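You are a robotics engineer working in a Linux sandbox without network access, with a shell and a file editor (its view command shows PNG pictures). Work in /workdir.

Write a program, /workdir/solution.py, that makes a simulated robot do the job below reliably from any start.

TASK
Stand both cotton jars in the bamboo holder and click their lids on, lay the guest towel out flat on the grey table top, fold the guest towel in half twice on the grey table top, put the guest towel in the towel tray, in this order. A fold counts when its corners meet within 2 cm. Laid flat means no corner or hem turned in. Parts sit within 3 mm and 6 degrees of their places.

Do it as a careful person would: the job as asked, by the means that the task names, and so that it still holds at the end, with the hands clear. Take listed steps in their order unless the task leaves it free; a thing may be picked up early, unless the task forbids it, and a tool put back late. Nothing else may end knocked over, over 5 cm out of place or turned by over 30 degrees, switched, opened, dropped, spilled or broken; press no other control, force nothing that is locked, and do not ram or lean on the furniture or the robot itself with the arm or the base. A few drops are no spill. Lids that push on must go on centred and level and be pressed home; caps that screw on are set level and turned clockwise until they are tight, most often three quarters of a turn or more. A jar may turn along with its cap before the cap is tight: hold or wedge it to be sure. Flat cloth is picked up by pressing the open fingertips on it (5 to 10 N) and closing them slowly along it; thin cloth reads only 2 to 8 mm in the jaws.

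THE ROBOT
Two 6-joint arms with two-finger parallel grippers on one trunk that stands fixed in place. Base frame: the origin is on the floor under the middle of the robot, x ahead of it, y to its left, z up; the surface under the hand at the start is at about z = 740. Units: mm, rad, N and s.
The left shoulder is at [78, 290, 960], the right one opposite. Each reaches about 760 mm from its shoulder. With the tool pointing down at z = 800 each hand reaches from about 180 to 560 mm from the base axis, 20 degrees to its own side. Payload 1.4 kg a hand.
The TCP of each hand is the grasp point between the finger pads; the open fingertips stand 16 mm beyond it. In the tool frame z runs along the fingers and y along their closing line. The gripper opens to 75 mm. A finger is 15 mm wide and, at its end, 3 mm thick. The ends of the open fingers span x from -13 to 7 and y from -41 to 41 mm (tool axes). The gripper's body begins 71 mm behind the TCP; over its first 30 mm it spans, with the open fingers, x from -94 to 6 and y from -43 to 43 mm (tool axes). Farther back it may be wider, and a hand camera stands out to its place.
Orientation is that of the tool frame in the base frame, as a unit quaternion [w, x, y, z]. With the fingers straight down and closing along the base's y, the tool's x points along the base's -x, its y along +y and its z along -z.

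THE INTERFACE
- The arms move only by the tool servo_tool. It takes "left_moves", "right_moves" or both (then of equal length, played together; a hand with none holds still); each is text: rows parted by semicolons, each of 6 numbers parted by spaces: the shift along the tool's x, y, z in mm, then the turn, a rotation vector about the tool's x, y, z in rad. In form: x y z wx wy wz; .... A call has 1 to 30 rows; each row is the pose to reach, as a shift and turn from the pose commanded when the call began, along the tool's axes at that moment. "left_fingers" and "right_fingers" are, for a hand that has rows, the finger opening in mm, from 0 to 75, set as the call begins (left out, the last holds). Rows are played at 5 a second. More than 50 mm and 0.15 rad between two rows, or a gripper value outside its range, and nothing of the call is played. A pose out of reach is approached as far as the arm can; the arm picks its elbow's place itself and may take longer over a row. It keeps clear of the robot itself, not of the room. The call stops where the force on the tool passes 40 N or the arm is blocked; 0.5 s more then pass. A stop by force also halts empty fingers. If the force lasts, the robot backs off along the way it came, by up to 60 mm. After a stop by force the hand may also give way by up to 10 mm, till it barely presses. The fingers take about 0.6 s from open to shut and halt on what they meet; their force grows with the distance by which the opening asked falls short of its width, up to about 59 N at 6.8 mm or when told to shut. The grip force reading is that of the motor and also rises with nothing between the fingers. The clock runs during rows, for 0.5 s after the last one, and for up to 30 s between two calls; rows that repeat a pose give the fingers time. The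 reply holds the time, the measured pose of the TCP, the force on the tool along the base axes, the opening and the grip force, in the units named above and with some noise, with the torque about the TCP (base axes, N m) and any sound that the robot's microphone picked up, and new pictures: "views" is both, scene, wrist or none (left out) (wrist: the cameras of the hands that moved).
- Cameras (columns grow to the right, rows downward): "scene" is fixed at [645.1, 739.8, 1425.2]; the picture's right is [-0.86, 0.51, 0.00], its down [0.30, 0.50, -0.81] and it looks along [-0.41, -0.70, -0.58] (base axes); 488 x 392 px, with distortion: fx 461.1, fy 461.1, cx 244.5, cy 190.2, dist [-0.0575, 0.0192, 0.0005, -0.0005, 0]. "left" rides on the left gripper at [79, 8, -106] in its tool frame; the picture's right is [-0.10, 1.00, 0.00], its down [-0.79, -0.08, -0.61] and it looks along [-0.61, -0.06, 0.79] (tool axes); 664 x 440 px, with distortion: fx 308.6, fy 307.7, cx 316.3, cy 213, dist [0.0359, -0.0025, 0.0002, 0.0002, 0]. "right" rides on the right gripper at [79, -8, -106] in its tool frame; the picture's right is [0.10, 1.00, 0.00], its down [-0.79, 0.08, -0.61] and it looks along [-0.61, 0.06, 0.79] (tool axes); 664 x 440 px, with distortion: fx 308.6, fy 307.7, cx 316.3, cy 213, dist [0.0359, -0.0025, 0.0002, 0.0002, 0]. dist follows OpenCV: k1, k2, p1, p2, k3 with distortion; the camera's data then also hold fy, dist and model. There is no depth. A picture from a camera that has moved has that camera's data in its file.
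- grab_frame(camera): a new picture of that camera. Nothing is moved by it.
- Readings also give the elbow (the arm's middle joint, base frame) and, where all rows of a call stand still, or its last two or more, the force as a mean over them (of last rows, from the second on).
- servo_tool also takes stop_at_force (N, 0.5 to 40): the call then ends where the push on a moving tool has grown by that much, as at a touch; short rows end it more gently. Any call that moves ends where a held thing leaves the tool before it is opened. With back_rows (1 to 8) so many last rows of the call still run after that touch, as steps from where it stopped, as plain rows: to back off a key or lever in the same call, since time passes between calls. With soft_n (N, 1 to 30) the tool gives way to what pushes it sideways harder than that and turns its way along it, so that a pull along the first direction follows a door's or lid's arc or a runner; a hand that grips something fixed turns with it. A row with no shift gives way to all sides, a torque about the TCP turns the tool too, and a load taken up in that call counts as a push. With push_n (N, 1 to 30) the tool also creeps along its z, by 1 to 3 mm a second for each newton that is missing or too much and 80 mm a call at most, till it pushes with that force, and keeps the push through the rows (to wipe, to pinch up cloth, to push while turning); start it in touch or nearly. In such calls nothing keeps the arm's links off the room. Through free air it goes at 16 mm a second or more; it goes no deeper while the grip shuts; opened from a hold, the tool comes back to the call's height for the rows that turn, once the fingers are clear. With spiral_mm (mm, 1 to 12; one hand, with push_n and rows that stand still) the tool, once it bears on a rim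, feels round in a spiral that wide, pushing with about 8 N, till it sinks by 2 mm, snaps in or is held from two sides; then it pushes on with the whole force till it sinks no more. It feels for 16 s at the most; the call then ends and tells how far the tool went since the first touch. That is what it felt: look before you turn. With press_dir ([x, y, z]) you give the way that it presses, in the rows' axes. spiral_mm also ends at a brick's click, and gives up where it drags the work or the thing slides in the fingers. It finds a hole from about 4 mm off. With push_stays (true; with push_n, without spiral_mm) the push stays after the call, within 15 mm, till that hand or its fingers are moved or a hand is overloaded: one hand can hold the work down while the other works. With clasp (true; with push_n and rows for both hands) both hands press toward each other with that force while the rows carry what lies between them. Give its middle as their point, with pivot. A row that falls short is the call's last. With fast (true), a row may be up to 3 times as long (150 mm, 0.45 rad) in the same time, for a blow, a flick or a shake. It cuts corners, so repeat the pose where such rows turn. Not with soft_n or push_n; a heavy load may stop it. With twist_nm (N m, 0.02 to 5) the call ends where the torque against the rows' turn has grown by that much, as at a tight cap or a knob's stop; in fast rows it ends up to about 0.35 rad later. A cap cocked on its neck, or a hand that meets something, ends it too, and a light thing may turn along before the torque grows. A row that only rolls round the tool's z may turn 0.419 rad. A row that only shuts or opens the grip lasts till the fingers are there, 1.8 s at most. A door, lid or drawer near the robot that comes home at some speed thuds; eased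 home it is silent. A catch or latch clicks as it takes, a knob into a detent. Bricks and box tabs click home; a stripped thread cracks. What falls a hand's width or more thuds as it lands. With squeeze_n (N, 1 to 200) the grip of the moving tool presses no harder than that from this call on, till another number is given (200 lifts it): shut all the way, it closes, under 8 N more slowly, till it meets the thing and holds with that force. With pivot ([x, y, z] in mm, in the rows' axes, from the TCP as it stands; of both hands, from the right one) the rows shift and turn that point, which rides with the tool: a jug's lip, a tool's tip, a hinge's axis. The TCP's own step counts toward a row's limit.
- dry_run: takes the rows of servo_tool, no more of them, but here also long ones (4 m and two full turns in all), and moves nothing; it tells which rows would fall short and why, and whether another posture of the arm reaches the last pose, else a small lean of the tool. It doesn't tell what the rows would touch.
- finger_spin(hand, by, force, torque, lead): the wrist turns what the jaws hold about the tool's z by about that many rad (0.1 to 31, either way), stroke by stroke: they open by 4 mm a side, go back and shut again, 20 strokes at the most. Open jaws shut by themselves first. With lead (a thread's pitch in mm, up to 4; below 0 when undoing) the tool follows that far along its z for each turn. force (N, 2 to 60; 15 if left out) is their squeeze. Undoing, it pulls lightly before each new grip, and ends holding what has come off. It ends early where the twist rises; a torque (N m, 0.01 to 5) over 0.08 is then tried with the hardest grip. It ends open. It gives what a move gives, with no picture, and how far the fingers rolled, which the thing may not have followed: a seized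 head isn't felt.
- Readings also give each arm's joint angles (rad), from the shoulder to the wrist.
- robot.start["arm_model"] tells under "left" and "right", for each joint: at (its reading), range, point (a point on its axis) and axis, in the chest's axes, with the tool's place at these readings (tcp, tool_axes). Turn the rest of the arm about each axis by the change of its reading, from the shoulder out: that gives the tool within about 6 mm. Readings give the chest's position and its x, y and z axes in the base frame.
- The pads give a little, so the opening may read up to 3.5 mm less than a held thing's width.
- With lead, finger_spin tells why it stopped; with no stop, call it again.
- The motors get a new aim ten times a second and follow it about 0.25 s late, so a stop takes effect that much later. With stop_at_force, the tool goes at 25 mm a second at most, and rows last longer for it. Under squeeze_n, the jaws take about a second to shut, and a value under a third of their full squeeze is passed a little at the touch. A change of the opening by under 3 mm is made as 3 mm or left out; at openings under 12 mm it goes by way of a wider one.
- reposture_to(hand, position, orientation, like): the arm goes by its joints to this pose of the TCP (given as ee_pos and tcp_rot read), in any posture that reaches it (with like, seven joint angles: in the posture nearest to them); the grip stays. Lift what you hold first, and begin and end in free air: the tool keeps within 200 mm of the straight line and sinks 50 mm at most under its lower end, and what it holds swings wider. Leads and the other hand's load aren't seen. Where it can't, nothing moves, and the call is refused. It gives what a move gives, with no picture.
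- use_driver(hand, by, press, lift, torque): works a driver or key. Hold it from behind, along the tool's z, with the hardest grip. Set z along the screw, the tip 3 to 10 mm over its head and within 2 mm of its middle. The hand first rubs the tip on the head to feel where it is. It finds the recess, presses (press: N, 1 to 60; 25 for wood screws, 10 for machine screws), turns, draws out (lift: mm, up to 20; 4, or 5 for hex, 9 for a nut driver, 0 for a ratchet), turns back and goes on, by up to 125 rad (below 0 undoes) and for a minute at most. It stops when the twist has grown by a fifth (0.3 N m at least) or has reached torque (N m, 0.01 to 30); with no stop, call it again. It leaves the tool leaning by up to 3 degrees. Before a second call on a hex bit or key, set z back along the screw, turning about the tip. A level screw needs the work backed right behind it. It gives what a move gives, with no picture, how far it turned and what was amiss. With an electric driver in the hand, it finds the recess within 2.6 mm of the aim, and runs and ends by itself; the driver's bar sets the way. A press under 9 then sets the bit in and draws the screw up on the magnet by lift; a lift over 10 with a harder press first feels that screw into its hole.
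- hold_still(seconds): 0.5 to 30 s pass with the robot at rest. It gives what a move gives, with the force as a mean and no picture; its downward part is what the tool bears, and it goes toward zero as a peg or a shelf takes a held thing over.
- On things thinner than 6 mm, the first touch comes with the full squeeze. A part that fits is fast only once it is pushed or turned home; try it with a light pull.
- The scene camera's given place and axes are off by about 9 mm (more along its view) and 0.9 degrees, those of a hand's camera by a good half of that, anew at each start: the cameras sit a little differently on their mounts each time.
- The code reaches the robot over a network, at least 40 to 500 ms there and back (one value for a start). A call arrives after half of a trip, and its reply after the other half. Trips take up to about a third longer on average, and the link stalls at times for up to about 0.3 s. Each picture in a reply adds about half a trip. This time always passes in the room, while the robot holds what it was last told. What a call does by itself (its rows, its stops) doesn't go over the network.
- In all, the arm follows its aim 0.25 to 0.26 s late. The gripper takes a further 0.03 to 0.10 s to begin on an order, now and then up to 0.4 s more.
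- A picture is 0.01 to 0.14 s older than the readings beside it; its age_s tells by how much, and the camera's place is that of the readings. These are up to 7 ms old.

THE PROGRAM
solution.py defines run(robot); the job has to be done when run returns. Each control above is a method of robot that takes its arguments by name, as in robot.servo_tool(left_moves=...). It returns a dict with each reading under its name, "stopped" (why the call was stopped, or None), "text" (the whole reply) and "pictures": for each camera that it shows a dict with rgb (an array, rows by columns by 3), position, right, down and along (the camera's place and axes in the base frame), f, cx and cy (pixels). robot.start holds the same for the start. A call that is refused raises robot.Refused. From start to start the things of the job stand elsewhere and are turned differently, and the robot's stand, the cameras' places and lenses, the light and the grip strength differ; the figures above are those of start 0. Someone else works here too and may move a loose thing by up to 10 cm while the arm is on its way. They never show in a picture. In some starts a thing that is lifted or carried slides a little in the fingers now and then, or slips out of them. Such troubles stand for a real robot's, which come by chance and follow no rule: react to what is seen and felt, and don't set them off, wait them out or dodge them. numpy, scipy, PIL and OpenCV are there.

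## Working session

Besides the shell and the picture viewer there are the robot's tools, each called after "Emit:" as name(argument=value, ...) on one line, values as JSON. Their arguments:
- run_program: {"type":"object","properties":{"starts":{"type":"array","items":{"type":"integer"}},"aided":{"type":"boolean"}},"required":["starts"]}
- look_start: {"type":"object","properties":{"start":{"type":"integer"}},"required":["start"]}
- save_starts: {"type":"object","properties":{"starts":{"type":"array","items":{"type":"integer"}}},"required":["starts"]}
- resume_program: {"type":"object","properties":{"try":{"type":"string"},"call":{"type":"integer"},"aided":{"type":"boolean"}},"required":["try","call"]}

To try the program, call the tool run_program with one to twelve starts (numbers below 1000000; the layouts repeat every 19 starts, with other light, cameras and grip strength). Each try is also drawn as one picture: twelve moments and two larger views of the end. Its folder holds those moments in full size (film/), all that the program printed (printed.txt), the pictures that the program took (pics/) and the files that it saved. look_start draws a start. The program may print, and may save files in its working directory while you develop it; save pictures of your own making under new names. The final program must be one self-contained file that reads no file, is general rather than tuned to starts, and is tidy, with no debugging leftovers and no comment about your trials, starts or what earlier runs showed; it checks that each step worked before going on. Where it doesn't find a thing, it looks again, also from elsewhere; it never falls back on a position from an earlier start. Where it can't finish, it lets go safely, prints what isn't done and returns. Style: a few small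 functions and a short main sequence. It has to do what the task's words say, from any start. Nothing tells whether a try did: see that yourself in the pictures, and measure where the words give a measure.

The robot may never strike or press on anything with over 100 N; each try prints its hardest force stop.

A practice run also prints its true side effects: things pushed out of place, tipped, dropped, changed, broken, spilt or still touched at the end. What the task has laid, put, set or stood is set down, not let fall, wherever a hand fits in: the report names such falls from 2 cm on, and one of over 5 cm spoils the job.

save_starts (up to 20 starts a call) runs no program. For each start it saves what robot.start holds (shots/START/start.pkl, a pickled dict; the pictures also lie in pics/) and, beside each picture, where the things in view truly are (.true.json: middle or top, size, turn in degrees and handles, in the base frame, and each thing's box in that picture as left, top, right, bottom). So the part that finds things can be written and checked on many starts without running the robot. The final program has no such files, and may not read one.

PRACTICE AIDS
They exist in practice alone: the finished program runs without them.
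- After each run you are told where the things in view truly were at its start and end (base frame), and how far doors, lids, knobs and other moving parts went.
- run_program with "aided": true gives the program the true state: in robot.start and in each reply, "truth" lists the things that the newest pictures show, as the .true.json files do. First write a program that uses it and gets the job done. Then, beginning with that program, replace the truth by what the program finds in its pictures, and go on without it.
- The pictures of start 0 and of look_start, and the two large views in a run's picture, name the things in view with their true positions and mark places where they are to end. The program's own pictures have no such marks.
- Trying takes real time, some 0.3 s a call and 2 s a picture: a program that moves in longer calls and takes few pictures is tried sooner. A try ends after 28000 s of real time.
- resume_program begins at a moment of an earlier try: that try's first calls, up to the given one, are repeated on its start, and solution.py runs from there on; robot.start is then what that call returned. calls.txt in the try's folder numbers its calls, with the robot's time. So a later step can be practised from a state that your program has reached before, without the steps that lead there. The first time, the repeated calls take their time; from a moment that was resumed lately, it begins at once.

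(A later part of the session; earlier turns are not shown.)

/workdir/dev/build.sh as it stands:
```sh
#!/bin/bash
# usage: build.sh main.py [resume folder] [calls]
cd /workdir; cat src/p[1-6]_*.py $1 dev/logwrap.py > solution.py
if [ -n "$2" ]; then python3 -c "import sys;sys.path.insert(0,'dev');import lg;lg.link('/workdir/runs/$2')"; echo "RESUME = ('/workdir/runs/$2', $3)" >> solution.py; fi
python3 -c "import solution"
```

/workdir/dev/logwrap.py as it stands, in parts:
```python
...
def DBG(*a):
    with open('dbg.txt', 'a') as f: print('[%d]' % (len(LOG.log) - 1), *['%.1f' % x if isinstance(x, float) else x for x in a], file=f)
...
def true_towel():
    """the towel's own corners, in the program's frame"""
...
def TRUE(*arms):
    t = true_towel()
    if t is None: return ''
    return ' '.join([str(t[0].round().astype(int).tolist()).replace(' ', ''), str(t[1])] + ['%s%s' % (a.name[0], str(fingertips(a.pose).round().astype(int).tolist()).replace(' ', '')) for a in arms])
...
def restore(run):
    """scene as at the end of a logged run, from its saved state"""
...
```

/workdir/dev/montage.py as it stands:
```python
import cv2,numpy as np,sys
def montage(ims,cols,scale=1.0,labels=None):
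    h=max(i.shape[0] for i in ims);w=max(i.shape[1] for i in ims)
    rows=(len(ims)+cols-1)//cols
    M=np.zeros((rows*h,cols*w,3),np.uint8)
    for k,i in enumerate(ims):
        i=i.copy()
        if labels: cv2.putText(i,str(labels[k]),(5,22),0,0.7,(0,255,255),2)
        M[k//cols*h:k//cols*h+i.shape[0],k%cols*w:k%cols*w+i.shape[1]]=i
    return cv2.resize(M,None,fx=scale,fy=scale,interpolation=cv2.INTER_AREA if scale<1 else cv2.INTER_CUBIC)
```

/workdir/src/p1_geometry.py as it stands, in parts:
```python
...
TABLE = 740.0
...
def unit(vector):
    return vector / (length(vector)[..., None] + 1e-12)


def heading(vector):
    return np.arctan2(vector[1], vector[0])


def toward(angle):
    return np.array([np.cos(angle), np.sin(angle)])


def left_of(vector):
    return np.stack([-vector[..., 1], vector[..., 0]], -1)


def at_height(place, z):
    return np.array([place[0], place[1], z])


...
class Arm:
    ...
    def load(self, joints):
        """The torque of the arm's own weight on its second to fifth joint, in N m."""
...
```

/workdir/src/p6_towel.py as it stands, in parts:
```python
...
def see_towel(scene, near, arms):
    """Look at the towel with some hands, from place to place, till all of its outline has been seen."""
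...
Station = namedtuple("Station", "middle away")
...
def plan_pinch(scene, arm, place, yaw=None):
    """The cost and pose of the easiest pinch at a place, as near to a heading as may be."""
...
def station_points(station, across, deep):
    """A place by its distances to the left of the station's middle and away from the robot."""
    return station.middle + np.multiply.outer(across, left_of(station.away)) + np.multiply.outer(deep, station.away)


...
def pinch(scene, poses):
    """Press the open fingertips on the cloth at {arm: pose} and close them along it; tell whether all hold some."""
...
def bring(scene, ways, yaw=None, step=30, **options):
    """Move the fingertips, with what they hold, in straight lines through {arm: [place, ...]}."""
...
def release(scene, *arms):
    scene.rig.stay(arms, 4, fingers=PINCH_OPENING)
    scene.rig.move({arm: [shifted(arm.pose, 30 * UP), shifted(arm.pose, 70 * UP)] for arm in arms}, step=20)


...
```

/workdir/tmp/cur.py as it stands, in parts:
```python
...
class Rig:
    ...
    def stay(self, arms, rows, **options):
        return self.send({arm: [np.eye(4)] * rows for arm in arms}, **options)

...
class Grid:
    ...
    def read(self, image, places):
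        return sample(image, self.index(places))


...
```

```bash
cd /workdir; cat src/p5_jars.py; cat dev/e5.py; ls tmp/queue; tail -5 runs/019_start9/calls.txt
```

```text
# ---------------------------------------------------------------- jars and lids

SQUEEZE = 40
EASY_REACH = 655
LONG_SLIDE = 12
TILTS = np.radians([0, 10, -10, 20, -20, 30, -30, 38, -40, 45, 50, 55, 60])
# For picking up and for letting go: the jaws' opening; and the width that they then hold.
Jaws = namedtuple("Jaws", "taking leaving width")
JAWS = {"lid": Jaws(46, 34, 16), "green jar": Jaws(75, 66, 49), "white jar": Jaws(75, 66, 49)}
Plan = namedtuple("Plan", "cost thing arm tilt take_yaw put_yaw", defaults=[None] * 5)
IN_HAND = np.array([2.0, 2.0, 3.0, 0.015, 0.015, 0.3])


class Lost(Failed):
    """A thing is not where it was thought to be; the arguments are the thing and other places to try."""


def hand_on(kind, place, yaw, tilt):
    """The tool's pose when it holds a jar by its wall, or a lid by its knob, that stands at a place."""
    rotation = aimed(yaw, tilt)
    if kind == "lid":
        height, pad = LID_TOP + 1.5 + 7 * np.cos(tilt) + 6 * abs(np.sin(tilt)), [0, 0, 9]
    else:
        height, pad = 40 + 8 * abs(np.sin(tilt)), [-3, 0, 3]
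    return frame(place + UP * height - rotation @ pad, rotation)


def backed(pose, distance):
    return pose @ frame([0, 0, -distance])


def best_yaw(scene, arm, thing, place, tilt, opening):
    """The cost and heading of the best way to hold a thing at a place with some tilt."""
    best = (np.inf, 0.0)
    touching = [t for t in scene.things if t is thing or t.kind == "towel" or length(t.place[:2] - place[:2]) < 10]
    free = copy.copy(arm)
    free.held = None
    for swerve in sorted(np.radians(np.arange(-90, 91, 15)), key=abs):
        yaw = arm.bearing(place) + swerve
        pose = hand_on(thing.kind, place, yaw, tilt)
        slack = min(arm.slack(p) for p in (pose, backed(pose, 85), shifted(pose, 40 * UP)))
        barred = any(length(twist_of(inverse(pose) @ other) * np.repeat([1, 100], 3)) < 30 for other in scene.barred)
        if slack < 0.03 or abs(swerve) > best[0] or barred:
            continue
        room = min(scene.room(free, backed(pose, back), opening, touching) for back in (0, 45, 95))
        if room > 3:
            best = min(best, (abs(swerve) + 0.15 * max(0, 14 - room) + 6 * max(0, 0.25 - slack), yaw))
    return best


def plan_carry(scene, thing, source, target):
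    """The easiest way to carry a thing from one place to another in one grip; endless cost if none."""
    jaws, best = JAWS[thing.kind], Plan(np.inf)
    for arm, tilt in itertools.product(scene.rig.arms, TILTS):
        lean = 2 * abs(tilt) + 10 * max(0, tilt - 0.8) * (thing.kind == "lid")
        if lean < best.cost and max(arm.distance(source), arm.distance(target)) < 740:
            put_cost, put_yaw = best_yaw(scene, arm, thing, target, tilt, jaws.leaving)
            if put_cost < best.cost:
                take_cost, take_yaw = best_yaw(scene, arm, thing, source, tilt, jaws.taking)
                best = min(best, Plan(lean + take_cost + put_cost, thing, arm, tilt, take_yaw, put_yaw), key=by_first)
    return best


def free_places(scene, near, count):
    """Places on the table, within easy reach and with room round them, the nearest first."""
    places = [at_height(p, TABLE) for p in Grid(near, 420, 60).places.reshape(-1, 2)]
    places = [p for p in places if 260 < min(arm.distance(p) for arm in scene.rig.arms) < 560
              and scene.inside_table(p) > 60 and min(scene.gap(p[None]), p[0] - 190) > 65]
    return sorted(places, key=lambda p: length(p[:2] - near[:2]))[:count]


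def plan_relay(scene, thing, target):
    """A free place from which a thing is easily brought to its target: the cost in all, and the plan to get there."""
    best = (np.inf, None, None)
    for place in free_places(scene, (thing.place + target) / 2, 20):
        onward = plan_carry(scene, thing, place, target).cost
        if onward < best[0]:
            plan = plan_carry(scene, thing, thing.place, place)
            best = min(best, (onward + plan.cost, place, plan), key=by_first)
    return best


def holding(arm):
    return -5 < arm.opening - JAWS[arm.held.kind].width < 3


def take(scene, plan):
    """Close in on a thing, looking at it twice on the way, and grip it."""
    rig, arm, thing, jaws = scene.rig, plan.arm, plan.thing, JAWS[plan.thing.kind]
    scene.park(rig.other(arm))

    def grip(back):
        return backed(hand_on(thing.kind, thing.place, plan.take_yaw, plan.tilt), back)

    view = scene.look({arm: grip(95)}, fingers=75)[0]
    off = scene.refind(view, thing)
    DBG("take", thing.kind, off, thing.place)
    if off is None or off > 15:
        raise Lost(thing)
    rig.move({arm: [grip(50)]}, step=20, fingers=max(60, jaws.taking))
    off = scene.refind(rig.views(arm)[0], thing)
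    DBG("take", thing.kind, off, thing.place)
    if off is not None and off <= 10:
        rig.move({arm: [grip(back) for back in (30, 20, 12, 8, 4, 2, 0)]}, 10, fingers=jaws.taking)
    if length(arm.place - grip(0)[:3, 3]) > 8:
        scene.barred += [grip(0)] * rig.stopped
        rig.move({arm: [backed(arm.pose, 45)]})
        raise Lost(thing)
    DBG("at grip", twist_of(inverse(grip(0)) @ arm.pose)[:3])
    arm.held = Thing(thing.kind, inverse(arm.pose) @ thing.pose)
    arm.held.pose[1, 3] = 0
    rig.stay([arm], 6, fingers=0, squeeze_n=SQUEEZE)
    scene.moved(thing, thing.pose)
    scene.things.remove(thing)


def let_go(scene, arm, thing, place):
    """Open the fingers and draw back; the thing is thought to stand at a place then."""
    scene.rig.stay([arm], 4, fingers=JAWS[thing.kind].leaving)
    arm.held, thing.pose = None, frame(place)
    scene.things.append(thing)
    scene.rig.move({arm: [backed(arm.pose, 45), shifted(backed(arm.pose, 80), 10 * UP)]}, 20)


def check_grip(scene, plan):
    """If the thing has left the fingers, it is somewhere on the way here."""
    if not holding(plan.arm):
        DBG("DROPPED", plan.arm.opening, NEWS())
        here, source = plan.arm.place, plan.thing.place
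        let_go(scene, plan.arm, plan.thing, at_height(here, TABLE))
        raise Lost(plan.thing, source, (here + source) / 2)


def see_held(view):
    """Measure how far the held thing has slid in the fingers; a jar's outline tells only of a long slide."""
    arm, held = view.arm, view.arm.held
    slides = [(0, 0, 0), (5, 0, 0), (10, 0, 0)]
    if held.kind != "lid":
        slides = itertools.product(range(0, 45, 7), (0, 10), (0, 0.2, -0.2))
    best = (0.4, held.pose)
    for down, aside, swing in slides:
        guess = nudge([aside, 0, 0, 0, swing, 0]) @ held.pose @ frame(-down * UP)
        found = fit(view, held.kind, arm.pose @ guess, 8, IN_HAND)
        if convincing(found, 0.25, 0):
            pose = arm.mount @ found.seen
            best = max(best, (found.matched + 0.1 * (length(pose[:3, 3] - held.place) < 10), pose), key=by_first)
    slid = length(best[1][:3, 3] - held.place)
    DBG("held", held.kind, (best[1] - held.pose)[:3, 3], 57 * twist_of(inverse(held.pose) @ best[1])[3:], "%.2f" % best[0])
    if held.kind == "lid" or slid > LONG_SLIDE:
        held.pose = best[1]
    return slid


def upright_at(arm, place, yaw):
    """The tool's pose that stands what it holds upright at a place."""
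    tool = inverse(arm.held.pose)
    return frame(place, about_z(yaw - heading(tool[:, 1]) + np.pi / 2)) @ tool


def foot(arm):
    return (arm.pose @ arm.held.pose)[:3, 3]


def hover(scene, plan, place):
    """Carry the held thing close to a place; give the view from there, less that thing, and how far it has slid."""
    arm = plan.arm
    goal = upright_at(arm, place, plan.put_yaw)
    poses = [shifted(backed(goal, back), up * UP) for back, up in ((65, 0), (50, 22), (30, 40), (0, 50))]
    check_grip(scene, plan)
    scene.park(scene.rig.other(arm))
    for _ in range(2):
        stopped = scene.go({arm: next((p for p in poses if scene.room(arm, p) > 10), poses[-1])}, rest=1)
        check_grip(scene, plan)
        if not stopped:
            break
    view = scene.rig.views(arm)[0]
    slid = see_held(view)
    return view.without([Thing(arm.held.kind, arm.pose @ arm.held.pose)]), slid


def lower(scene, plan, place, depth):
    """Lower the held thing into a hole of some depth, feeling round if it meets the rim; tell whether it is in."""
    rig, arm = scene.rig, plan.arm
    over = upright_at(arm, place + (depth + 7) * UP, plan.put_yaw)
    rig.move({arm: [raised(over, (arm.place[2] + over[2, 3]) / 2), over]}, step=5, stop_at_force=18)
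    for force in (14, 22):
        check_grip(scene, plan)
        rig.move({arm: [upright_at(arm, place - (2 if depth else 12) * UP, plan.put_yaw)]}, step=3, stop_at_force=force)
        DBG("down", rig.stopped, foot(arm) - place, arm.force)
        if foot(arm)[2] - place[2] < (4 if depth else 8):
            return True
        if see_held(rig.views(arm)[0]) > LONG_SLIDE:
            return False
        if depth:
            rig.stay([arm], 4, push_n=10, spiral_mm=5, press_dir=(-UP @ arm.pose[:3, :3]).round(4).tolist())
            DBG("spiral", foot(arm) - place, arm.force, NEWS())
    return foot(arm)[2] - place[2] < 4


def click(rig, arm):
    """Press the held lid down, harder the second time, till it is heard to snap home."""
    for force in (25, 32):
        if "snap" not in rig.heard:
            rig.press(arm, force)
            DBG("click", force, foot(arm), arm.force, NEWS())
    return "snap" in rig.heard


def pockets(scene):
    return carry(scene.one("holder").pose, [[x, 0, POCKET_FLOOR] for x in (-POCKET_SPACING, POCKET_SPACING)])


def reach_to(scene, place):
    return min(arm.distance(place) for arm in scene.rig.arms)


def seated(scene, kinds, index):
    return [thing for thing in scene.all(*kinds) if thing.seat == index]


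def seat(scene, kind, index):
    """What a jar or lid is to stand on at one of the pockets, where exactly, and how deep it sinks in."""
    if kind != "lid":
        return scene.one("holder"), pockets(scene)[index], HOLDER_TOP - POCKET_FLOOR
    jar = seated(scene, JARS, index)[0]
    return jar, jar.place + UP * (JAR_HEIGHT - LID_PLUG), LID_PLUG


def bring_home(scene, plan, index):
    """Bring the held thing into its seat, measuring that on the way; tell whether it got there."""
    rig, arm, thing, holder, searched = scene.rig, plan.arm, plan.thing, scene.one("holder"), False
    for _ in range(5):
        support, place, _ = seat(scene, thing.kind, index)
        cost, yaw = best_yaw(scene, arm, thing, place, plan.tilt, JAWS[thing.kind].leaving)
        if cost == np.inf:
            break
        plan, before = plan._replace(put_yaw=yaw), support.pose
        view, slid = hover(scene, plan, place)
        if slid > LONG_SLIDE:
            break
        off = scene.refind(view, support)
        DBG("support", support.kind, off, support.place)
        if not searched and (off is None or off > 10 and support is not holder):
            support.pose, searched = before, True
            scene.search(holder)
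        elif off is None or off <= 10:
            rig.heard, searched = "", False
            done = lower(scene, plan, *seat(scene, thing.kind, index)[1:]) and (thing.kind != "lid" or click(rig, arm))
            scene.moved(holder, holder.pose)
            if done:
                return True
            rig.move({arm: [shifted(arm.pose, 25 * UP)]}, step=10)
    return False


def put_aside(scene, plan, places):
    """Set the held thing down on the table, at the first of some places that the hand gets to."""
    for place in places:
        cost, yaw = best_yaw(scene, plan.arm, plan.thing, place, plan.tilt, JAWS[plan.thing.kind].leaving)
        if cost < np.inf:
            plan = plan._replace(put_yaw=yaw)
            hover(scene, plan, place)
            if not lower(scene, plan, place, 0):
                lower(scene, plan, place, 0)
            return let_go(scene, plan.arm, plan.thing, place)
    raise Failed("there is no place to put the %s down" % plan.thing.kind)


def draw_holder(scene, arm):
    """If a pocket is beyond easy reach, draw the holder nearer by the jar that a hand holds in it."""
    holder, far = scene.one("holder"), max(pockets(scene), key=lambda p: reach_to(scene, p))
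    if reach_to(scene, far) <= EASY_REACH + 10:
        return
    outline = carry(holder.pose, np.vstack([ring(36, 0, x) for x in (-50, 0, 50)]))
    pulls = [at_height(-toward(one.bearing(far) + aside) * (one.distance(far) - EASY_REACH) / np.cos(aside), 0)
             for one in scene.rig.arms for aside in (0, 0.35, -0.35, 0.7, -0.7)]
    pulls = [pull for pull in pulls if arm.slack(shifted(arm.pose, pull)) > 0] or [np.zeros(3)]
    others = scene.all("towel", "holder") + [jar for jar in scene.all(*JARS) if jar.seat is not None]
    pull = max(pulls, key=lambda pull: min(25, scene.gap(outline + pull, others)) - 0.1 * length(pull))
    DBG("pull", pull)
    scene.rig.move({arm: [shifted(arm.pose, pull + 2 * UP)]}, step=6)
    scene.moved(holder, shifted(holder.pose, pull))


def fill_pocket(scene, kinds, empty):
    """Carry the handiest loose jar or lid to an empty seat, or else to a place from which that is easier."""
    index = next((k for k in empty if reach_to(scene, pockets(scene)[k]) < EASY_REACH + 40), empty[-1])
    place = seat(scene, kinds[0], index)[1]
    loose = seated(scene, kinds, None)
    plan = min((plan_carry(scene, thing, thing.place, place) for thing in loose), key=by_first)
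    if plan.cost > 3:
        cost, aside, relay = min((plan_relay(scene, thing, place) for thing in loose), key=by_first)
        if cost < plan.cost:
            DBG("RELAY", relay.thing.kind, relay.arm.name, np.degrees(relay[3:]), aside)
            take(scene, relay)
            return put_aside(scene, relay, [aside] + free_places(scene, aside, 20))
    if plan.cost == np.inf:
        raise Failed("no hand can bring a %s to the holder" % loose[0].kind)
    DBG("PLAN", plan.thing.kind, plan.arm.name, np.degrees(plan[3:]), plan.cost)
    take(scene, plan)
    home = bring_home(scene, plan, index)
    if home and kinds == JARS:
        draw_holder(scene, plan.arm)
        if index != empty[0]:
            scene.rig.move({plan.arm: [shifted(plan.arm.pose, 30 * UP)]}, step=8)
            index = next((k for k in empty if bring_home(scene, plan, k)), None)
    if not home or index is None:
        return put_aside(scene, plan, free_places(scene, plan.thing.place, 40))
    let_go(scene, plan.arm, plan.thing, seat(scene, plan.thing.kind, index)[1])
    plan.thing.seat = index
    confirm(scene, plan.arm, plan.thing)


def confirm(scene, arm, thing):
    """See that a jar or lid sits in its seat; if not, it counts as loose again."""
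    view, holder = scene.rig.views(arm)[0], scene.one("holder")
    DBG("holder", scene.refind(view, holder))
    for again in (False, True):
        if again:
            view = scene.search(holder)
        pose = scene.measure(view, thing)
        DBG("confirm", pose is not None and pose[:3, 3] - thing.place)
        if pose is not None and length(pose[:3, 3] - thing.place) < 6:
            return
    thing.pose, thing.seat = frame(at_height(thing.place, TABLE)), None
    raise Lost(thing)


def fill_holder(scene, kinds):
    """Give each pocket its jar, or each jar its lid, the farther one first."""
    for _ in range(12):
        empty = [k for k in (0, 1) if not seated(scene, kinds, k)]
        if not empty:
            return
        try:
            fill_pocket(scene, kinds, sorted(empty, key=lambda k: -reach_to(scene, pockets(scene)[k])))
        except Lost as lost:
            DBG("lost")
            scene.search(lost.args[0], lost.args[1:])
    raise Failed("a %s would not go into its place" % kinds[0])

def true_corner(cloth, k):
    p = true_towel()[0][k, :2]
    c = min(cloth.corners(), key=lambda c: length(c.place - p))
    if length(c.place - p) > 20:
        DBG("corner", k, "NOT DETECTED")
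        near = cloth.outline[length(cloth.outline - p) < 90]
        c = Corner(9, p, unit((cloth.middle if len(near) == 0 else near.mean(0)) - p))
    else: DBG("corner", k, "flaw %.1f" % c.flaw, c.place - p, "rank", [x.flaw for x in cloth.corners()].index(c.flaw))
    return c

def grab(scene, arm, corner):
    global PRESS
    for PRESS in (9, 14, 20):
        cost, pose = plan_pinch(scene, arm, spot_on(corner))
        if pose is None: raise Failed("no pinch pose")
        if pinch(scene, arm, pose): return
        release(scene, arm)
    raise Failed("no pinch")

def run(robot):
    global SCENE
    rig = Rig(robot)
    SCENE = scene = Scene(rig)
    scene.survey()
    fill_holder(scene, JARS)
    fill_holder(scene, ("lid",))
    DBG("TOWEL")
    heap = scene.one("towel"); scene.things.remove(heap)
    station = find_station(scene)
    cloth = see_towel(scene, heap.place[:2], rig.arms)
    A = true_corner(cloth, 2)
    one = min(rig.arms, key=lambda arm: plan_pinch(scene, arm, spot_on(A))[0] + arm.distance(A.place) / 1000)
    two = rig.other(one)
    scene.park(two)
    grab(scene, one, A)
    trail(scene, station, one, cloth.middle)
    cloth = see_towel(scene, station_points(station, two.side * 100, -40), [two])
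    grab(scene, two, true_corner(cloth, 0))
    spread(scene, station)
    release(scene, two)
    cloth = see_towel(scene, station_points(station, two.side * 60, 0), [two])
    T = true_towel()[0]
    k = max((1, 3), key=lambda k: length(T[k] - T[2]))
    grab(scene, two, true_corner(cloth, k))
    spread(scene, station)
    release(scene, one, two)
    cloth = see_towel(scene, station.middle, rig.arms)
126 310.3 s servo_tool
127 312.3 s servo_tool
128 313.2 s servo_tool
129 315.3 s servo_tool
130 316.2 s servo_tool
```

```bash
cd /workdir; rm -rf tmp/queue; mkdir tmp/queue; dev/build.sh dev/e6.py
```

```text
(no output)
```

Emit:
resume_program(try="019_start9", call=130, aided=true)

```text
start 9: the program ran to its end; ended at 384 s after 30 calls; force stops 0; side effects: none; picture: runs/020_start9/film.png
truly, at the start (base frame, mm): bamboo holder middle [525.0, 292.0, 750.0], turned -91.0 degrees; cotton bud jar middle [339.0, 170.0, 775.0], turned 154.0 degrees; cotton pad jar middle [630.0, 260.0, 775.0], turned 59.0 degrees; bamboo lid middle [412.0, 359.0, 754.0], turned -68.0 degrees; bamboo lid middle [436.0, 237.0, 754.0], turned -45.0 degrees; guest towel middle [453.0, -78.0, 759.0], its own corners [[406.0, -113.0, 743.0], [519.0, -169.0, 743.0], [523.0, 89.0, 743.0], [333.0, -101.0, 762.0]], 35% lying open; grey table top top [588.0, -50.0, 740.0], turned -90.0 degrees; tray top [438.0, -425.0, 746.0], turned -90.0 degrees
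truly, at the end (base frame, mm): bamboo holder middle [524.0, 292.0, 750.0], turned -92.0 degrees; cotton bud jar middle [524.0, 334.0, 783.0], turned -177.0 degrees; cotton pad jar middle [521.0, 249.0, 783.0], turned 55.0 degrees; bamboo lid middle [521.0, 249.0, 826.0], turned -84.0 degrees; bamboo lid middle [524.0, 334.0, 826.0], turned -32.0 degrees; guest towel middle [396.0, -45.0, 744.0], its own corners [[249.0, -225.0, 748.0], [468.0, -241.0, 743.0], [442.0, 156.0, 743.0], [234.0, 132.0, 745.0]], 80% lying open; grey table top top [588.0, -50.0, 740.0], turned -90.0 degrees; tray top [438.0, -425.0, 746.0], turned -90.0 degrees; towel tray middle [438.0, -425.0, 752.0], turned -90.0 degrees
variant 0 {'e': 7, 's': 35, 'op': 60}
ValueError('matmul: Input operand 1 does not have enough dimensions (has 0, gufunc core with signatu ['pinch', 'shifted']
calls 31 clock 383.6 real 94
```

```bash
cd /workdir; ls runs | tail -3
```

```text
019_start6
019_start9
020_start9
```

```bash
cd /workdir; cat runs/020_start9/dbg.txt runs/020_start9/err.txt; cat dev/tops.py; python3 dev/tops.py 2 1 "020_start9"
```

```text
[0] variant {'e': 7, 's': 35, 'op': 60}
[10] seen 4 views [[553,-271,753],[378,-243,749],[373,150,753],[569,141,745]] 0.83
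[10] lay [568.6 140.7] [ 559.6 -272. ]
[14] closed tilt 18 [ 0.  -4.6  1.6] fz 6.4 op 4.6 tilt 12 [0.5 7.3 1.2] fz 8.7 op 3.5
[15] lifted [4.6, 3.2] [[555,-237,743],[381,-243,749],[380,149,753],[559,105,749]] 0.76 l[560,98,762] r[553,-230,760]
[16] hang [[660,-222,1058],[596,-249,791],[604,159,809],[657,119,1063]] 0.22 l[650,112,1070] r[648,-213,1066]
[18] down [4.6, 3.2] [[319,-226,744],[469,-246,743],[444,158,743],[313,123,746]] 0.69 l[312,112,749] r[315,-214,747]
[20] released [[243,-225,748],[462,-242,743],[438,155,743],[230,132,745]] 0.8
[30] seen 4 views [[243,-225,748],[462,-242,743],[438,155,743],[230,132,745]] 0.8
[30] fold [ 500.9 -247.4] [ 500.9 -247.4]
Traceback (most recent call last):
  File "solution.py", line 1584, in run
    try: _run(LOG)
         ~~~~^^^^^
  File "solution.py", line 1530, in run
    if not pinch(scene, {arm: plan_pinch(scene, arm, g, yaw)[1] for arm, g in zip(arms, (p, q))}):
           ~~~~~^^^^^^^^^^^^^^^^^^^^^^^^^^^^^^^^^^^^^^^^^^^^^^^^^^^^^^^^^^^^^^^^^^^^^^^^^^^^^^^^^
  File "solution.py", line 1440, in pinch
    scene.go({arm: shifted(pose, 70 * UP) for arm, pose in poses.items()}, room=60, fingers=PINCH_OPENING)
                   ~~~~~~~^^^^^^^^^^^^^^^
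  File "solution.py", line 73, in shifted
    return frame(shift) @ pose
           ~~~~~~~~~~~~~^~~~~~
ValueError: matmul: Input operand 1 does not have enough dimensions (has 0, gufunc core with signature (n?,k),(k,m?)->(n?,m?) requires 1)
import sys,glob,cv2;sys.path.insert(0,'/workdir/dev')
from montage import montage
cols,sc=int(sys.argv[1]),float(sys.argv[2]);ims=[];lab=[]
for a in sys.argv[3:]:
    run,_,sel=a.partition('=')
    for d in sorted(glob.glob('/workdir/runs/'+run)):
        F=sorted(glob.glob(d+'/top_*.png'))
        for f in (eval('F[%s]'%sel) if sel else F):
            im=cv2.imread(f);ims.append(im[70:-70,70:-70]);lab.append(d.split('start')[-1]+':'+f[-7:-4])
cv2.imwrite('/workdir/tmp/v.png',montage(ims,cols,sc,lab))
```

View /workdir/tmp/v.png

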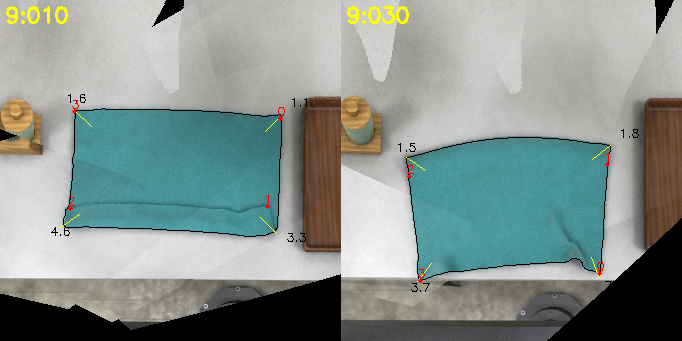

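```bash
cd /workdir; ls runs/020_start9 runs/020_start9/film runs/020_start9/pics; cat runs/020_start9/calls.txt | tail -32 | tr '\n' ';'
```

```text
runs/020_start9:
calls.txt
dbg.txt
err.txt
film
film.png
log.pkl
pics
printed.txt
solution.py
state.pkl
top_010.png
top_030.png

runs/020_start9/film:
00_0s.png
01_21s.png
02_41s.png
03_80s.png
04_100s.png
05_121s.png
06_160s.png
07_190s.png
08_232s.png
09_277s.png
10_329s.png
11_384s.png

runs/020_start9/pics:
161_right.json
161_right.png
163_right.json
163_right.png
165_right.json
165_right.png
168_left.json
168_left.png
172_right.json
172_right.png
181_left.json
181_left.png
181_right.json
181_right.png
187_right.json
187_right.png
189_right.json
189_right.png
191_right.json
191_right.png
194_left.json
194_left.png
129 315.3 s servo_tool;130 316.2 s servo_tool;131 318.4 s servo_tool;132 319.3 s servo_tool;133 321.4 s servo_tool;134 322.3 s servo_tool;135 324.9 s servo_tool;136 328.0 s servo_tool;137 328.9 s servo_tool;138 331.7 s servo_tool;139 333.8 s servo_tool;140 334.7 s servo_tool;141 341.0 s servo_tool;142 342.7 s servo_tool;143 343.8 s servo_tool;144 347.5 s servo_tool;145 348.8 s servo_tool;146 353.6 s servo_tool;147 359.2 s servo_tool;148 360.1 s servo_tool;149 362.2 s servo_tool;150 363.7 s servo_tool;151 366.4 s servo_tool;152 369.1 s servo_tool;153 370.1 s servo_tool;154 372.1 s servo_tool;155 373.0 s servo_tool;156 375.3 s servo_tool;157 376.2 s servo_tool;158 379.1 s servo_tool;159 382.7 s servo_tool;160 383.6 s servo_tool;
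```

View /workdir/runs/020_start9/film.png

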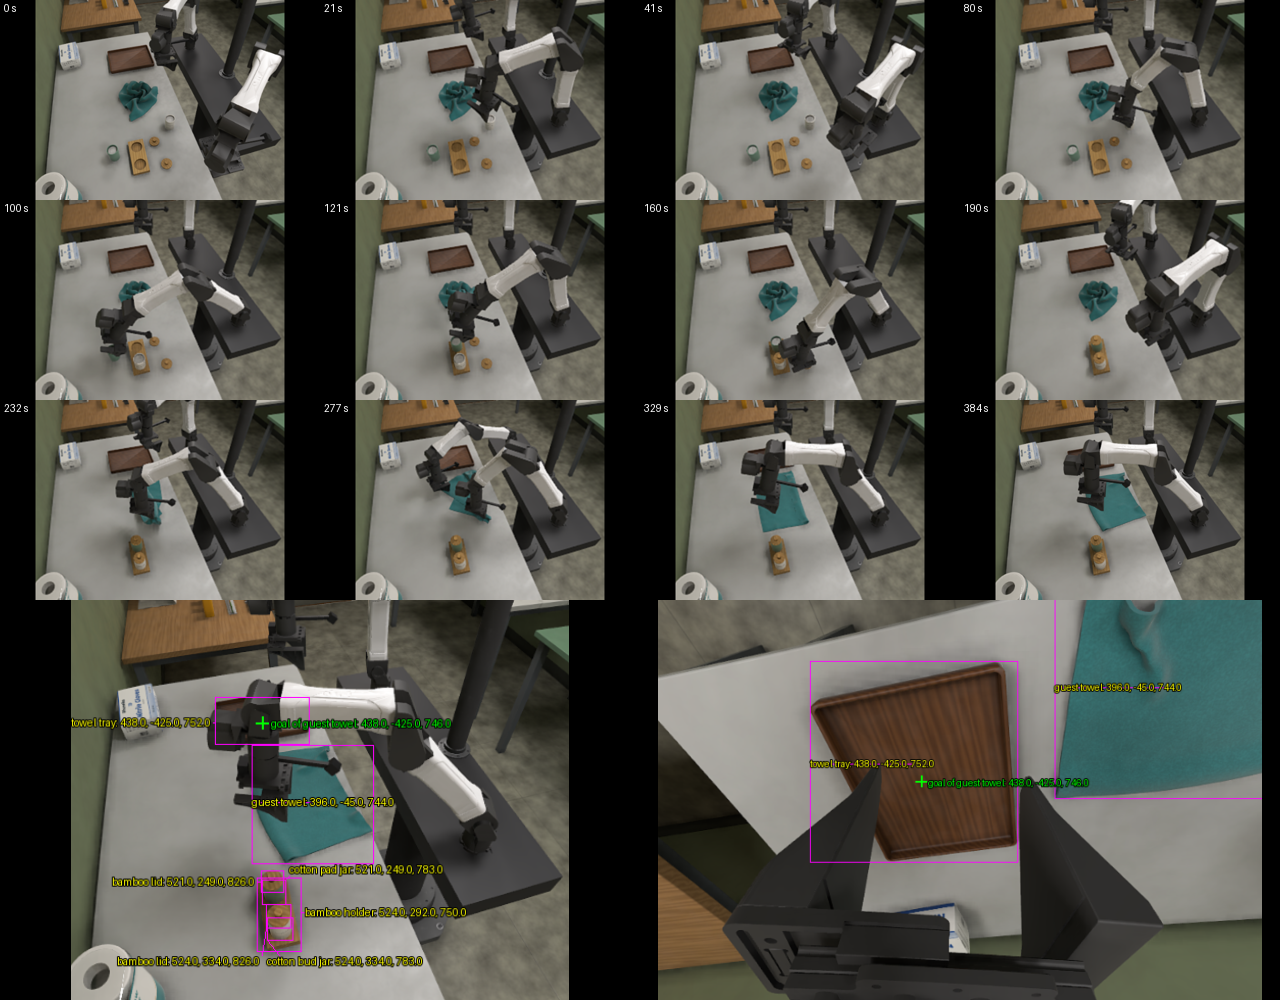

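```bash
cd /workdir; cat >> dev/logwrap.py <<'EOF'
def SNAP(tag, *arms):
    r = LOG.grab_frame(camera='scene')
    p = r['pictures']['scene']
    cv2.imwrite('snap_%03d_%s.png' % (len(LOG.log) - 1, tag), p['rgb'][..., ::-1])
    DBG(tag, TRUE(*arms))
EOF
cat > dev/snaps.py <<'EOF'
import sys,glob,cv2;sys.path.insert(0,'/workdir/dev')
from montage import montage
cols,sc=int(sys.argv[1]),float(sys.argv[2]);ims=[];lab=[]
x0,y0,x1,y1=map(int,sys.argv[3].split(','))
for a in sys.argv[4:]:
    run,_,sel=a.partition('=')
    for d in sorted(glob.glob('/workdir/runs/'+run)):
        F=sorted(glob.glob(d+'/snap_*.png'))
        for f in (eval('F[%s]'%sel) if sel else F):
            ims.append(cv2.imread(f)[y0:y1,x0:x1]);lab.append(f.split('snap_')[-1][:-4])
cv2.imwrite('/workdir/tmp/v.png',montage(ims,cols,sc,lab))
EOF
cat > dev/e7.py <<'EOF'

def far_true(station):
    T = true_towel()[0][:, :2]
    far = T[np.argsort(-(T - station.middle) @ station.away)[:2]]
    far = far[np.argsort(-far @ left_of(station.away))]
    return far

def edge_grips(a, b, V, sign=1):
    along = unit(b - a); normal = left_of(along) * sign
    return a + V['s'] * along - V['e'] * normal, b - V['s'] * along - V['e'] * normal, heading(left_of(along))

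def run(robot):
    global PRESS, PINCH_OPENING
    rig, scene = restore('019_start9')
    station = Station(np.array([450.0, -50]), toward(0))
    arms = rig.arms
    cloth = see_towel(scene, station.middle, arms)
    for V in (dict(e=10, s=24, op=36, way=-1), dict(e=10, s=18, op=24, way=-1)):
        PRESS, PINCH_OPENING = 9, V['op']
        a, b = far_true(station)
        p, q, yaw = edge_grips(a, b, V)
        if not pinch(scene, {arm: plan_pinch(scene, arm, g, yaw)[1] for arm, g in zip(arms, (p, q))}):
            release(scene, *arms); continue
        span = 410 - 2 * V['s'] - 6
        at = lambda deep, height: {arm: [at_height(station_points(station, arm.side * span / 2, d), TABLE + h) for d, h in zip(deep, height)] for arm in arms}
        bring(scene, at([100], [150]), 0); SNAP('up', *arms)
        bring(scene, at([200], [330]), 0); SNAP('hang', *arms)
        rig.stay(arms, 15); SNAP('hang2', *arms)
        for d, h in ((190, 290), (150, 260), (100, 220), (50, 170), (0, 120), (-50, 70), (-100, 30), (-143, 6)):
            bring(scene, at([d], [h]), 0, step=15); SNAP('%d_%d' % (d, h), *arms)
        release(scene, *arms)
        SNAP('released')
        cloth = see_towel(scene, station.middle, arms)
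EOF
dev/build.sh dev/e7.py
```

```text
(no output)
```

Emit:
resume_program(try="019_start9", call=130, aided=true)

```text
start 9: the program ran to its end; ended at 359 s after 20 calls; force stops 0; side effects: none; picture: runs/021_start9/film.png
truly, at the start (base frame, mm): bamboo holder middle [525.0, 292.0, 750.0], turned -91.0 degrees; cotton bud jar middle [339.0, 170.0, 775.0], turned 154.0 degrees; cotton pad jar middle [630.0, 260.0, 775.0], turned 59.0 degrees; bamboo lid middle [412.0, 359.0, 754.0], turned -68.0 degrees; bamboo lid middle [436.0, 237.0, 754.0], turned -45.0 degrees; guest towel middle [453.0, -78.0, 759.0], its own corners [[406.0, -113.0, 743.0], [519.0, -169.0, 743.0], [523.0, 89.0, 743.0], [333.0, -101.0, 762.0]], 35% lying open; grey table top top [588.0, -50.0, 740.0], turned -90.0 degrees; tray top [438.0, -425.0, 746.0], turned -90.0 degrees
truly, at the end (base frame, mm): bamboo holder middle [524.0, 292.0, 750.0], turned -92.0 degrees; cotton bud jar middle [524.0, 334.0, 783.0], turned -177.0 degrees; cotton pad jar middle [521.0, 249.0, 783.0], turned 55.0 degrees; bamboo lid middle [521.0, 249.0, 826.0], turned -84.0 degrees; bamboo lid middle [524.0, 334.0, 826.0], turned -32.0 degrees; guest towel middle [439.0, -58.0, 745.0], its own corners [[567.0, -265.0, 744.0], [391.0, -243.0, 749.0], [384.0, 150.0, 753.0], [578.0, 144.0, 743.0]], 82% lying open; grey table top top [588.0, -50.0, 740.0], turned -90.0 degrees; tray top [438.0, -425.0, 746.0], turned -90.0 degrees; towel tray middle [438.0, -425.0, 752.0], turned -90.0 degrees; box of nitrile gloves middle [838.0, -550.0, 773.0], turned -84.0 degrees; pack of toilet rolls middle [838.0, 470.0, 840.0], turned -95.0 degrees
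calls 21 clock 358.7 real 56
```

```bash
cd /workdir; cat runs/021_start9/dbg.txt; python3 dev/snaps.py 6 1.1 90,60,320,300 021_start9
```

```text
[6] seen 3 views [[553,-271,753],[378,-243,749],[373,150,753],[569,141,745]] 0.83
[10] closed tilt 12 [ 0.3 -1.   1.1] fz 7.8 op 2.3 tilt 6 [1.  3.3 2. ] fz 7.0 op 0.0
[11] lifted [2.3, 0.0] [[561,-266,745],[384,-244,749],[377,149,753],[550,132,744]] 0.8 l[556,118,760] r[543,-244,761]
[17] closed tilt 12 [ 1.7 -1.5  2. ] fz 3.5 op 2.3 tilt 6 [0.5 1.  1.9] fz 7.2 op 0.0
[18] lifted [2.3, 0.0] [[561,-267,744],[385,-244,749],[380,149,753],[552,133,746]] 0.81 l[561,122,764] r[551,-247,763]Traceback (most recent call last):
  File "/workdir/dev/snaps.py", line 11, in <module>
    cv2.imwrite('/workdir/tmp/v.png',montage(ims,cols,sc,lab))
                                     ~~~~~~~^^^^^^^^^^^^^^^^^
  File "/workdir/dev/montage.py", line 3, in montage
    h=max(i.shape[0] for i in ims);w=max(i.shape[1] for i in ims)
ValueError: max() iterable argument is empty
```

View /workdir/tmp/v.png

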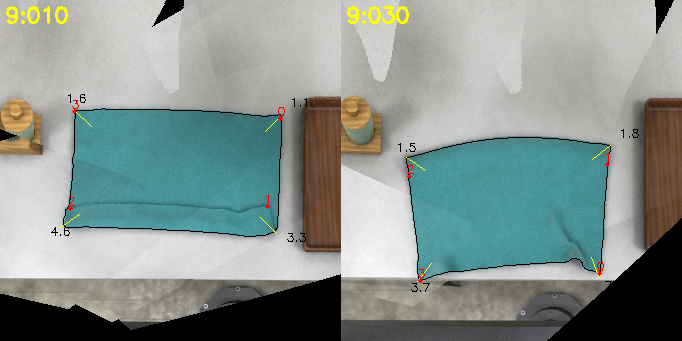

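```bash
cd /workdir; python3 - <<'EOF'
s=open('dev/e7.py').read()
s=s.replace("(dict(e=10, s=24, op=36, way=-1), dict(e=10, s=18, op=24, way=-1))","(dict(e=10, s=30, op=50, way=-1), dict(e=10, s=26, op=44, way=-1))")
open('dev/e7.py','w').write(s)
EOF
dev/build.sh dev/e7.py
```

```text
(no output)
```

Emit:
resume_program(try="019_start9", call=130, aided=true)

```text
start 9: the program ran to its end; ended at 439 s after 83 calls; force stops 0; side effects: none; picture: runs/022_start9/film.png
truly, at the start (base frame, mm): bamboo holder middle [525.0, 292.0, 750.0], turned -91.0 degrees; cotton bud jar middle [339.0, 170.0, 775.0], turned 154.0 degrees; cotton pad jar middle [630.0, 260.0, 775.0], turned 59.0 degrees; bamboo lid middle [412.0, 359.0, 754.0], turned -68.0 degrees; bamboo lid middle [436.0, 237.0, 754.0], turned -45.0 degrees; guest towel middle [453.0, -78.0, 759.0], its own corners [[406.0, -113.0, 743.0], [519.0, -169.0, 743.0], [523.0, 89.0, 743.0], [333.0, -101.0, 762.0]], 35% lying open; grey table top top [588.0, -50.0, 740.0], turned -90.0 degrees; tray top [438.0, -425.0, 746.0], turned -90.0 degrees
truly, at the end (base frame, mm): bamboo holder middle [524.0, 292.0, 750.0], turned -92.0 degrees; cotton bud jar middle [524.0, 334.0, 783.0], turned -177.0 degrees; cotton pad jar middle [521.0, 249.0, 783.0], turned 55.0 degrees; bamboo lid middle [521.0, 249.0, 826.0], turned -84.0 degrees; bamboo lid middle [524.0, 334.0, 826.0], turned -32.0 degrees; guest towel middle [376.0, -49.0, 748.0], its own corners [[445.0, -250.0, 743.0], [394.0, -252.0, 750.0], [359.0, 148.0, 749.0], [400.0, 157.0, 743.0]], 51% lying open; grey table top top [588.0, -50.0, 740.0], turned -90.0 degrees; tray top [438.0, -425.0, 746.0], turned -90.0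 degrees; towel tray middle [438.0, -425.0, 752.0], turned -90.0 degrees
calls 84 clock 438.8 real 242
```

```bash
cd /workdir; cat runs/022_start9/dbg.txt; python3 dev/snaps.py 6 1.1 90,60,320,300 022_start9
```

```text
[6] seen 3 views [[553,-271,753],[378,-243,749],[373,150,753],[569,141,745]] 0.83
[10] closed tilt 12 [-1.5 -9.9  0.9] fz 8.8 op 4.1 tilt 6 [ 0.6 11.4  1.8] fz 7.2 op 3.8
[11] lifted [4.1, 3.8] [[556,-238,748],[383,-243,749],[374,150,753],[564,110,743]] 0.77 l[556,102,760] r[545,-229,763]
[13] up [[565,-222,874],[470,-235,764],[441,156,761],[560,121,873]] 0.51 l[548,113,888] r[550,-214,886]
[15] hang [[669,-222,1067],[619,-261,797],[627,148,792],[671,120,1059]] 0.16 l[650,112,1062] r[649,-214,1065]
[17] hang2 [[669,-222,1066],[640,-257,795],[619,149,793],[671,120,1059]] 0.15 l[650,112,1063] r[650,-214,1066]
[19] 190_290 [[660,-221,1025],[635,-255,759],[610,151,759],[661,121,1021]] 0.16 l[641,114,1026] r[641,-215,1029]
[21] 150_260 [[622,-221,995],[609,-257,743],[593,155,743],[622,121,993]] 0.17 l[603,115,1002] r[603,-214,1001]
[23] 100_220 [[570,-221,948],[589,-255,743],[562,156,743],[569,123,945]] 0.28 l[553,115,957] r[553,-215,959]
[25] 50_170 [[514,-222,894],[579,-254,743],[562,156,743],[515,124,896]] 0.44 l[504,115,911] r[502,-217,911]
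[27] 0_120 [[460,-220,841],[564,-254,743],[556,157,743],[457,126,840]] 0.56 l[452,116,858] r[452,-216,859]
[29] -50_70 [[410,-221,791],[547,-254,743],[538,157,743],[409,126,793]] 0.67 l[403,116,810] r[402,-218,810]
[31] -100_30 [[362,-222,751],[510,-255,743],[505,155,743],[360,127,754]] 0.71 l[353,116,770] r[352,-219,769]
[33] -143_6 [[330,-226,744],[477,-255,743],[470,153,743],[326,128,748]] 0.73 l[313,115,748] r[313,-219,748]
[36] released [[323,-254,761],[473,-255,743],[466,156,743],[314,155,760]] 0.76
[46] seen 4 views [[323,-254,761],[473,-255,743],[466,156,743],[314,155,760]] 0.76
[50] closed tilt 0 [-2.7  4.   1.9] fz 7.4 op 4.3 tilt 0 [-1.3  0.7  3.8] fz 9.7 op 3.8
[51] lifted [4.1, 3.8] [[339,-256,757],[465,-244,743],[470,153,745],[321,155,760]] 0.71 l[455,131,761] r[463,-228,762]
[53] up [[435,-258,746],[574,-250,821],[571,154,869],[437,159,743]] 0.51 l[549,126,885] r[549,-226,885]
[55] hang [[636,-259,873],[678,-252,1018],[659,150,1065],[615,152,868]] 0.24 l[648,123,1063] r[649,-226,1068]
[57] hang2 [[641,-259,874],[679,-252,1018],[659,150,1065],[620,152,867]] 0.22 l[648,124,1064] r[649,-226,1066]
[59] 190_290 [[621,-257,840],[669,-249,980],[655,152,1032],[611,155,838]] 0.24 l[640,126,1031] r[638,-225,1030]
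[61] 150_260 [[570,-256,815],[634,-248,947],[620,154,1000],[565,156,815]] 0.28 l[600,127,1003] r[601,-226,1003]
[63] 100_220 [[511,-258,776],[583,-249,896],[574,153,947],[513,154,775]] 0.31 l[551,126,958] r[552,-226,958]
[65] 50_170 [[460,-259,745],[523,-249,840],[524,153,891],[468,158,743]] 0.27 l[502,127,911] r[500,-226,909]
[67] 0_120 [[458,-258,743],[469,-251,789],[468,153,831],[465,159,743]] 0.27 l[448,126,859] r[451,-226,859]
[69] -50_70 [[453,-256,743],[438,-250,753],[423,153,780],[464,159,743]] 0.37 l[400,127,810] r[400,-226,810]
[71] -100_30 [[453,-257,743],[423,-248,751],[392,148,749],[444,158,743]] 0.49 l[350,126,769] r[349,-226,770]
[73] -143_6 [[442,-252,743],[387,-254,751],[356,150,748],[407,161,743]] 0.51 l[310,124,748] r[311,-226,749]
[76] released [[439,-251,743],[388,-253,750],[355,147,749],[396,156,743]] 0.51
[83] seen 3 views [[439,-251,743],[388,-253,750],[355,147,749],[396,156,743]] 0.51
```

View /workdir/tmp/v.png

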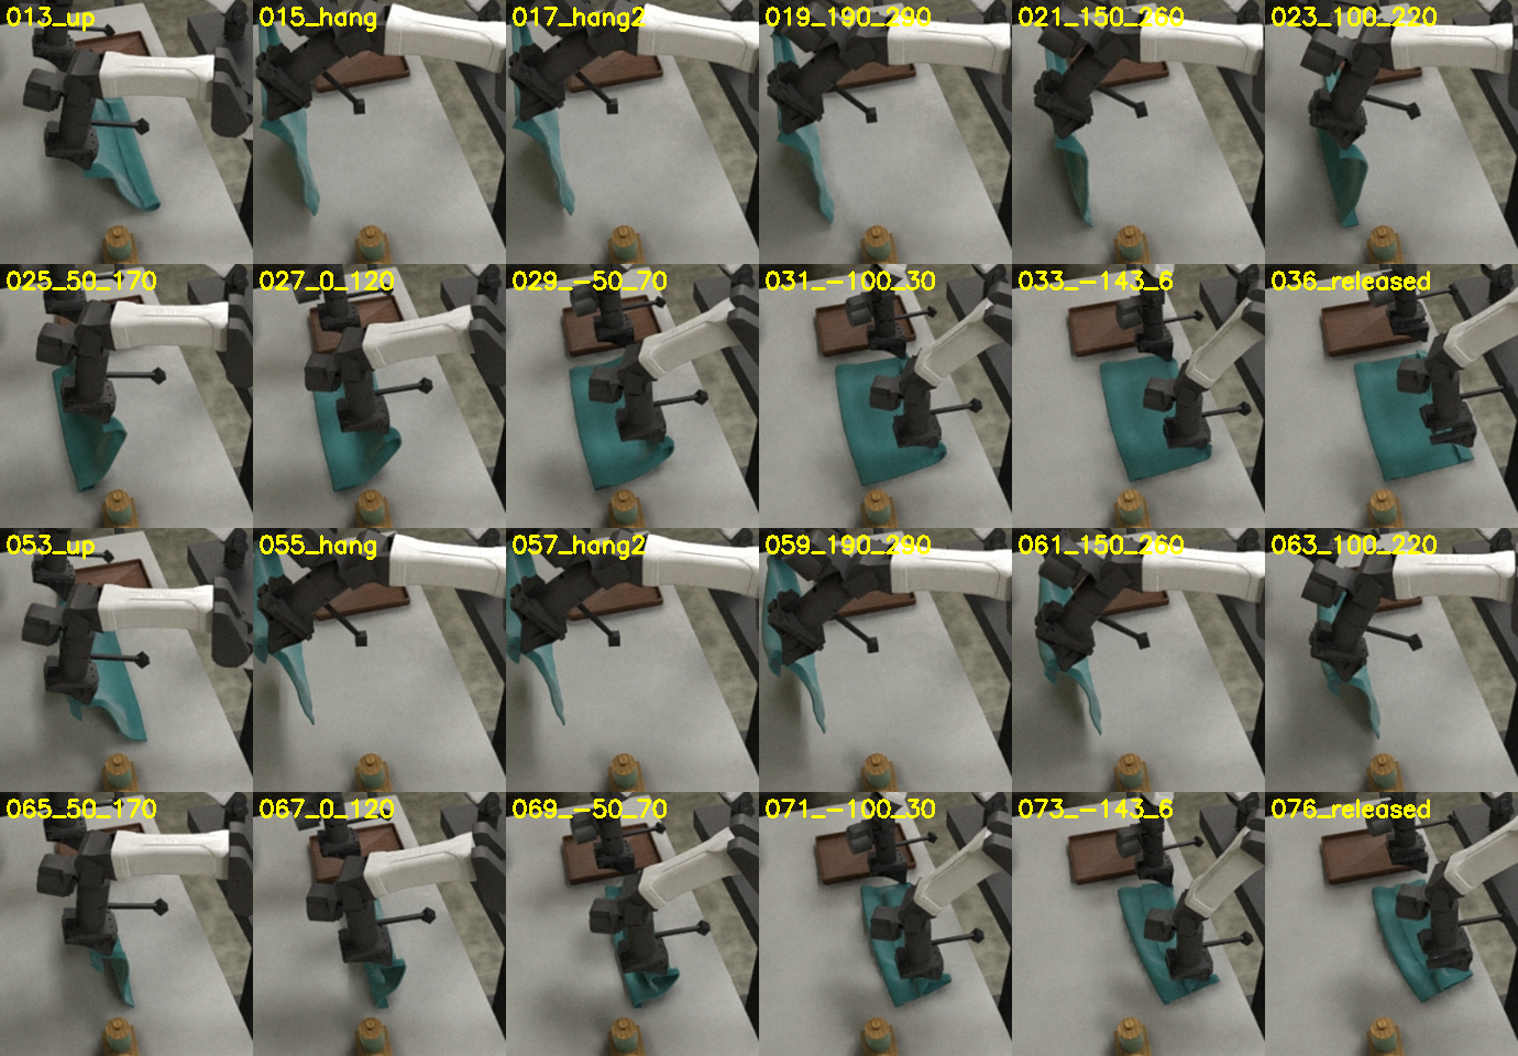

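```bash
cd /workdir; python3 dev/tops.py 3 1.3 "022_start9"; python3 - <<'EOF'
import pickle,glob,numpy as np
for f in sorted(glob.glob('runs/019*/log.pkl')+glob.glob('runs/02*/log.pkl')):
    L=pickle.load(open(f,'rb'));D=[]
    for _,_,r in L:
        for t in r.get('truth') or []:
            if t['name']=='guest towel':
                c=np.array(t['own_corners']);D.append([np.linalg.norm(c[i]-c[j]) for i,j in ((0,1),(2,3),(1,2),(0,3),(0,2),(1,3))]+[t['lies_open']]);last=t
    print(f,np.max(D,0).round(2))
print(last)
EOF
```

```text
runs/019_start14/log.pkl [292.68 282.09 409.78 346.64 504.93 208.54   0.56]
runs/019_start17/log.pkl [1.3405e+02 2.7155e+02 3.7444e+02 3.8492e+02 4.6748e+02 3.1020e+02
 4.4000e-01]
runs/019_start18/log.pkl [287.93 286.1  372.68 412.   481.1  472.71   0.88]
runs/019_start4/log.pkl [296.28 288.83 385.81 353.64 503.42 330.14   0.63]
runs/019_start6/log.pkl [281.99 271.6  376.83 414.99 459.77 435.4    0.72]
runs/019_start9/log.pkl [282.24 272.92 393.08 414.14 457.74 458.48   0.83]
runs/020_start9/log.pkl [275.89 262.54 408.44 412.32 458.83 461.4    0.83]
runs/021_start9/log.pkl [179.24 196.33 393.12 412.32 458.69 429.85   0.83]
runs/022_start9/log.pkl [277.35 275.12 412.39 418.05 464.44 465.09   0.83]
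{'name': 'guest towel', 'centre': [376.0, -49.0, 748.0], 'corners': [[463.0, -251.0, 743.0], [418.0, 163.0, 743.0], [283.0, 126.0, 759.0], [304.0, -241.0, 743.0]], 'top_z': 773.0, 'own_corners': [[445.0, -250.0, 743.0], [394.0, -252.0, 750.0], [359.0, 148.0, 749.0], [400.0, 157.0, 743.0]], 'lies_open': 0.51}
```

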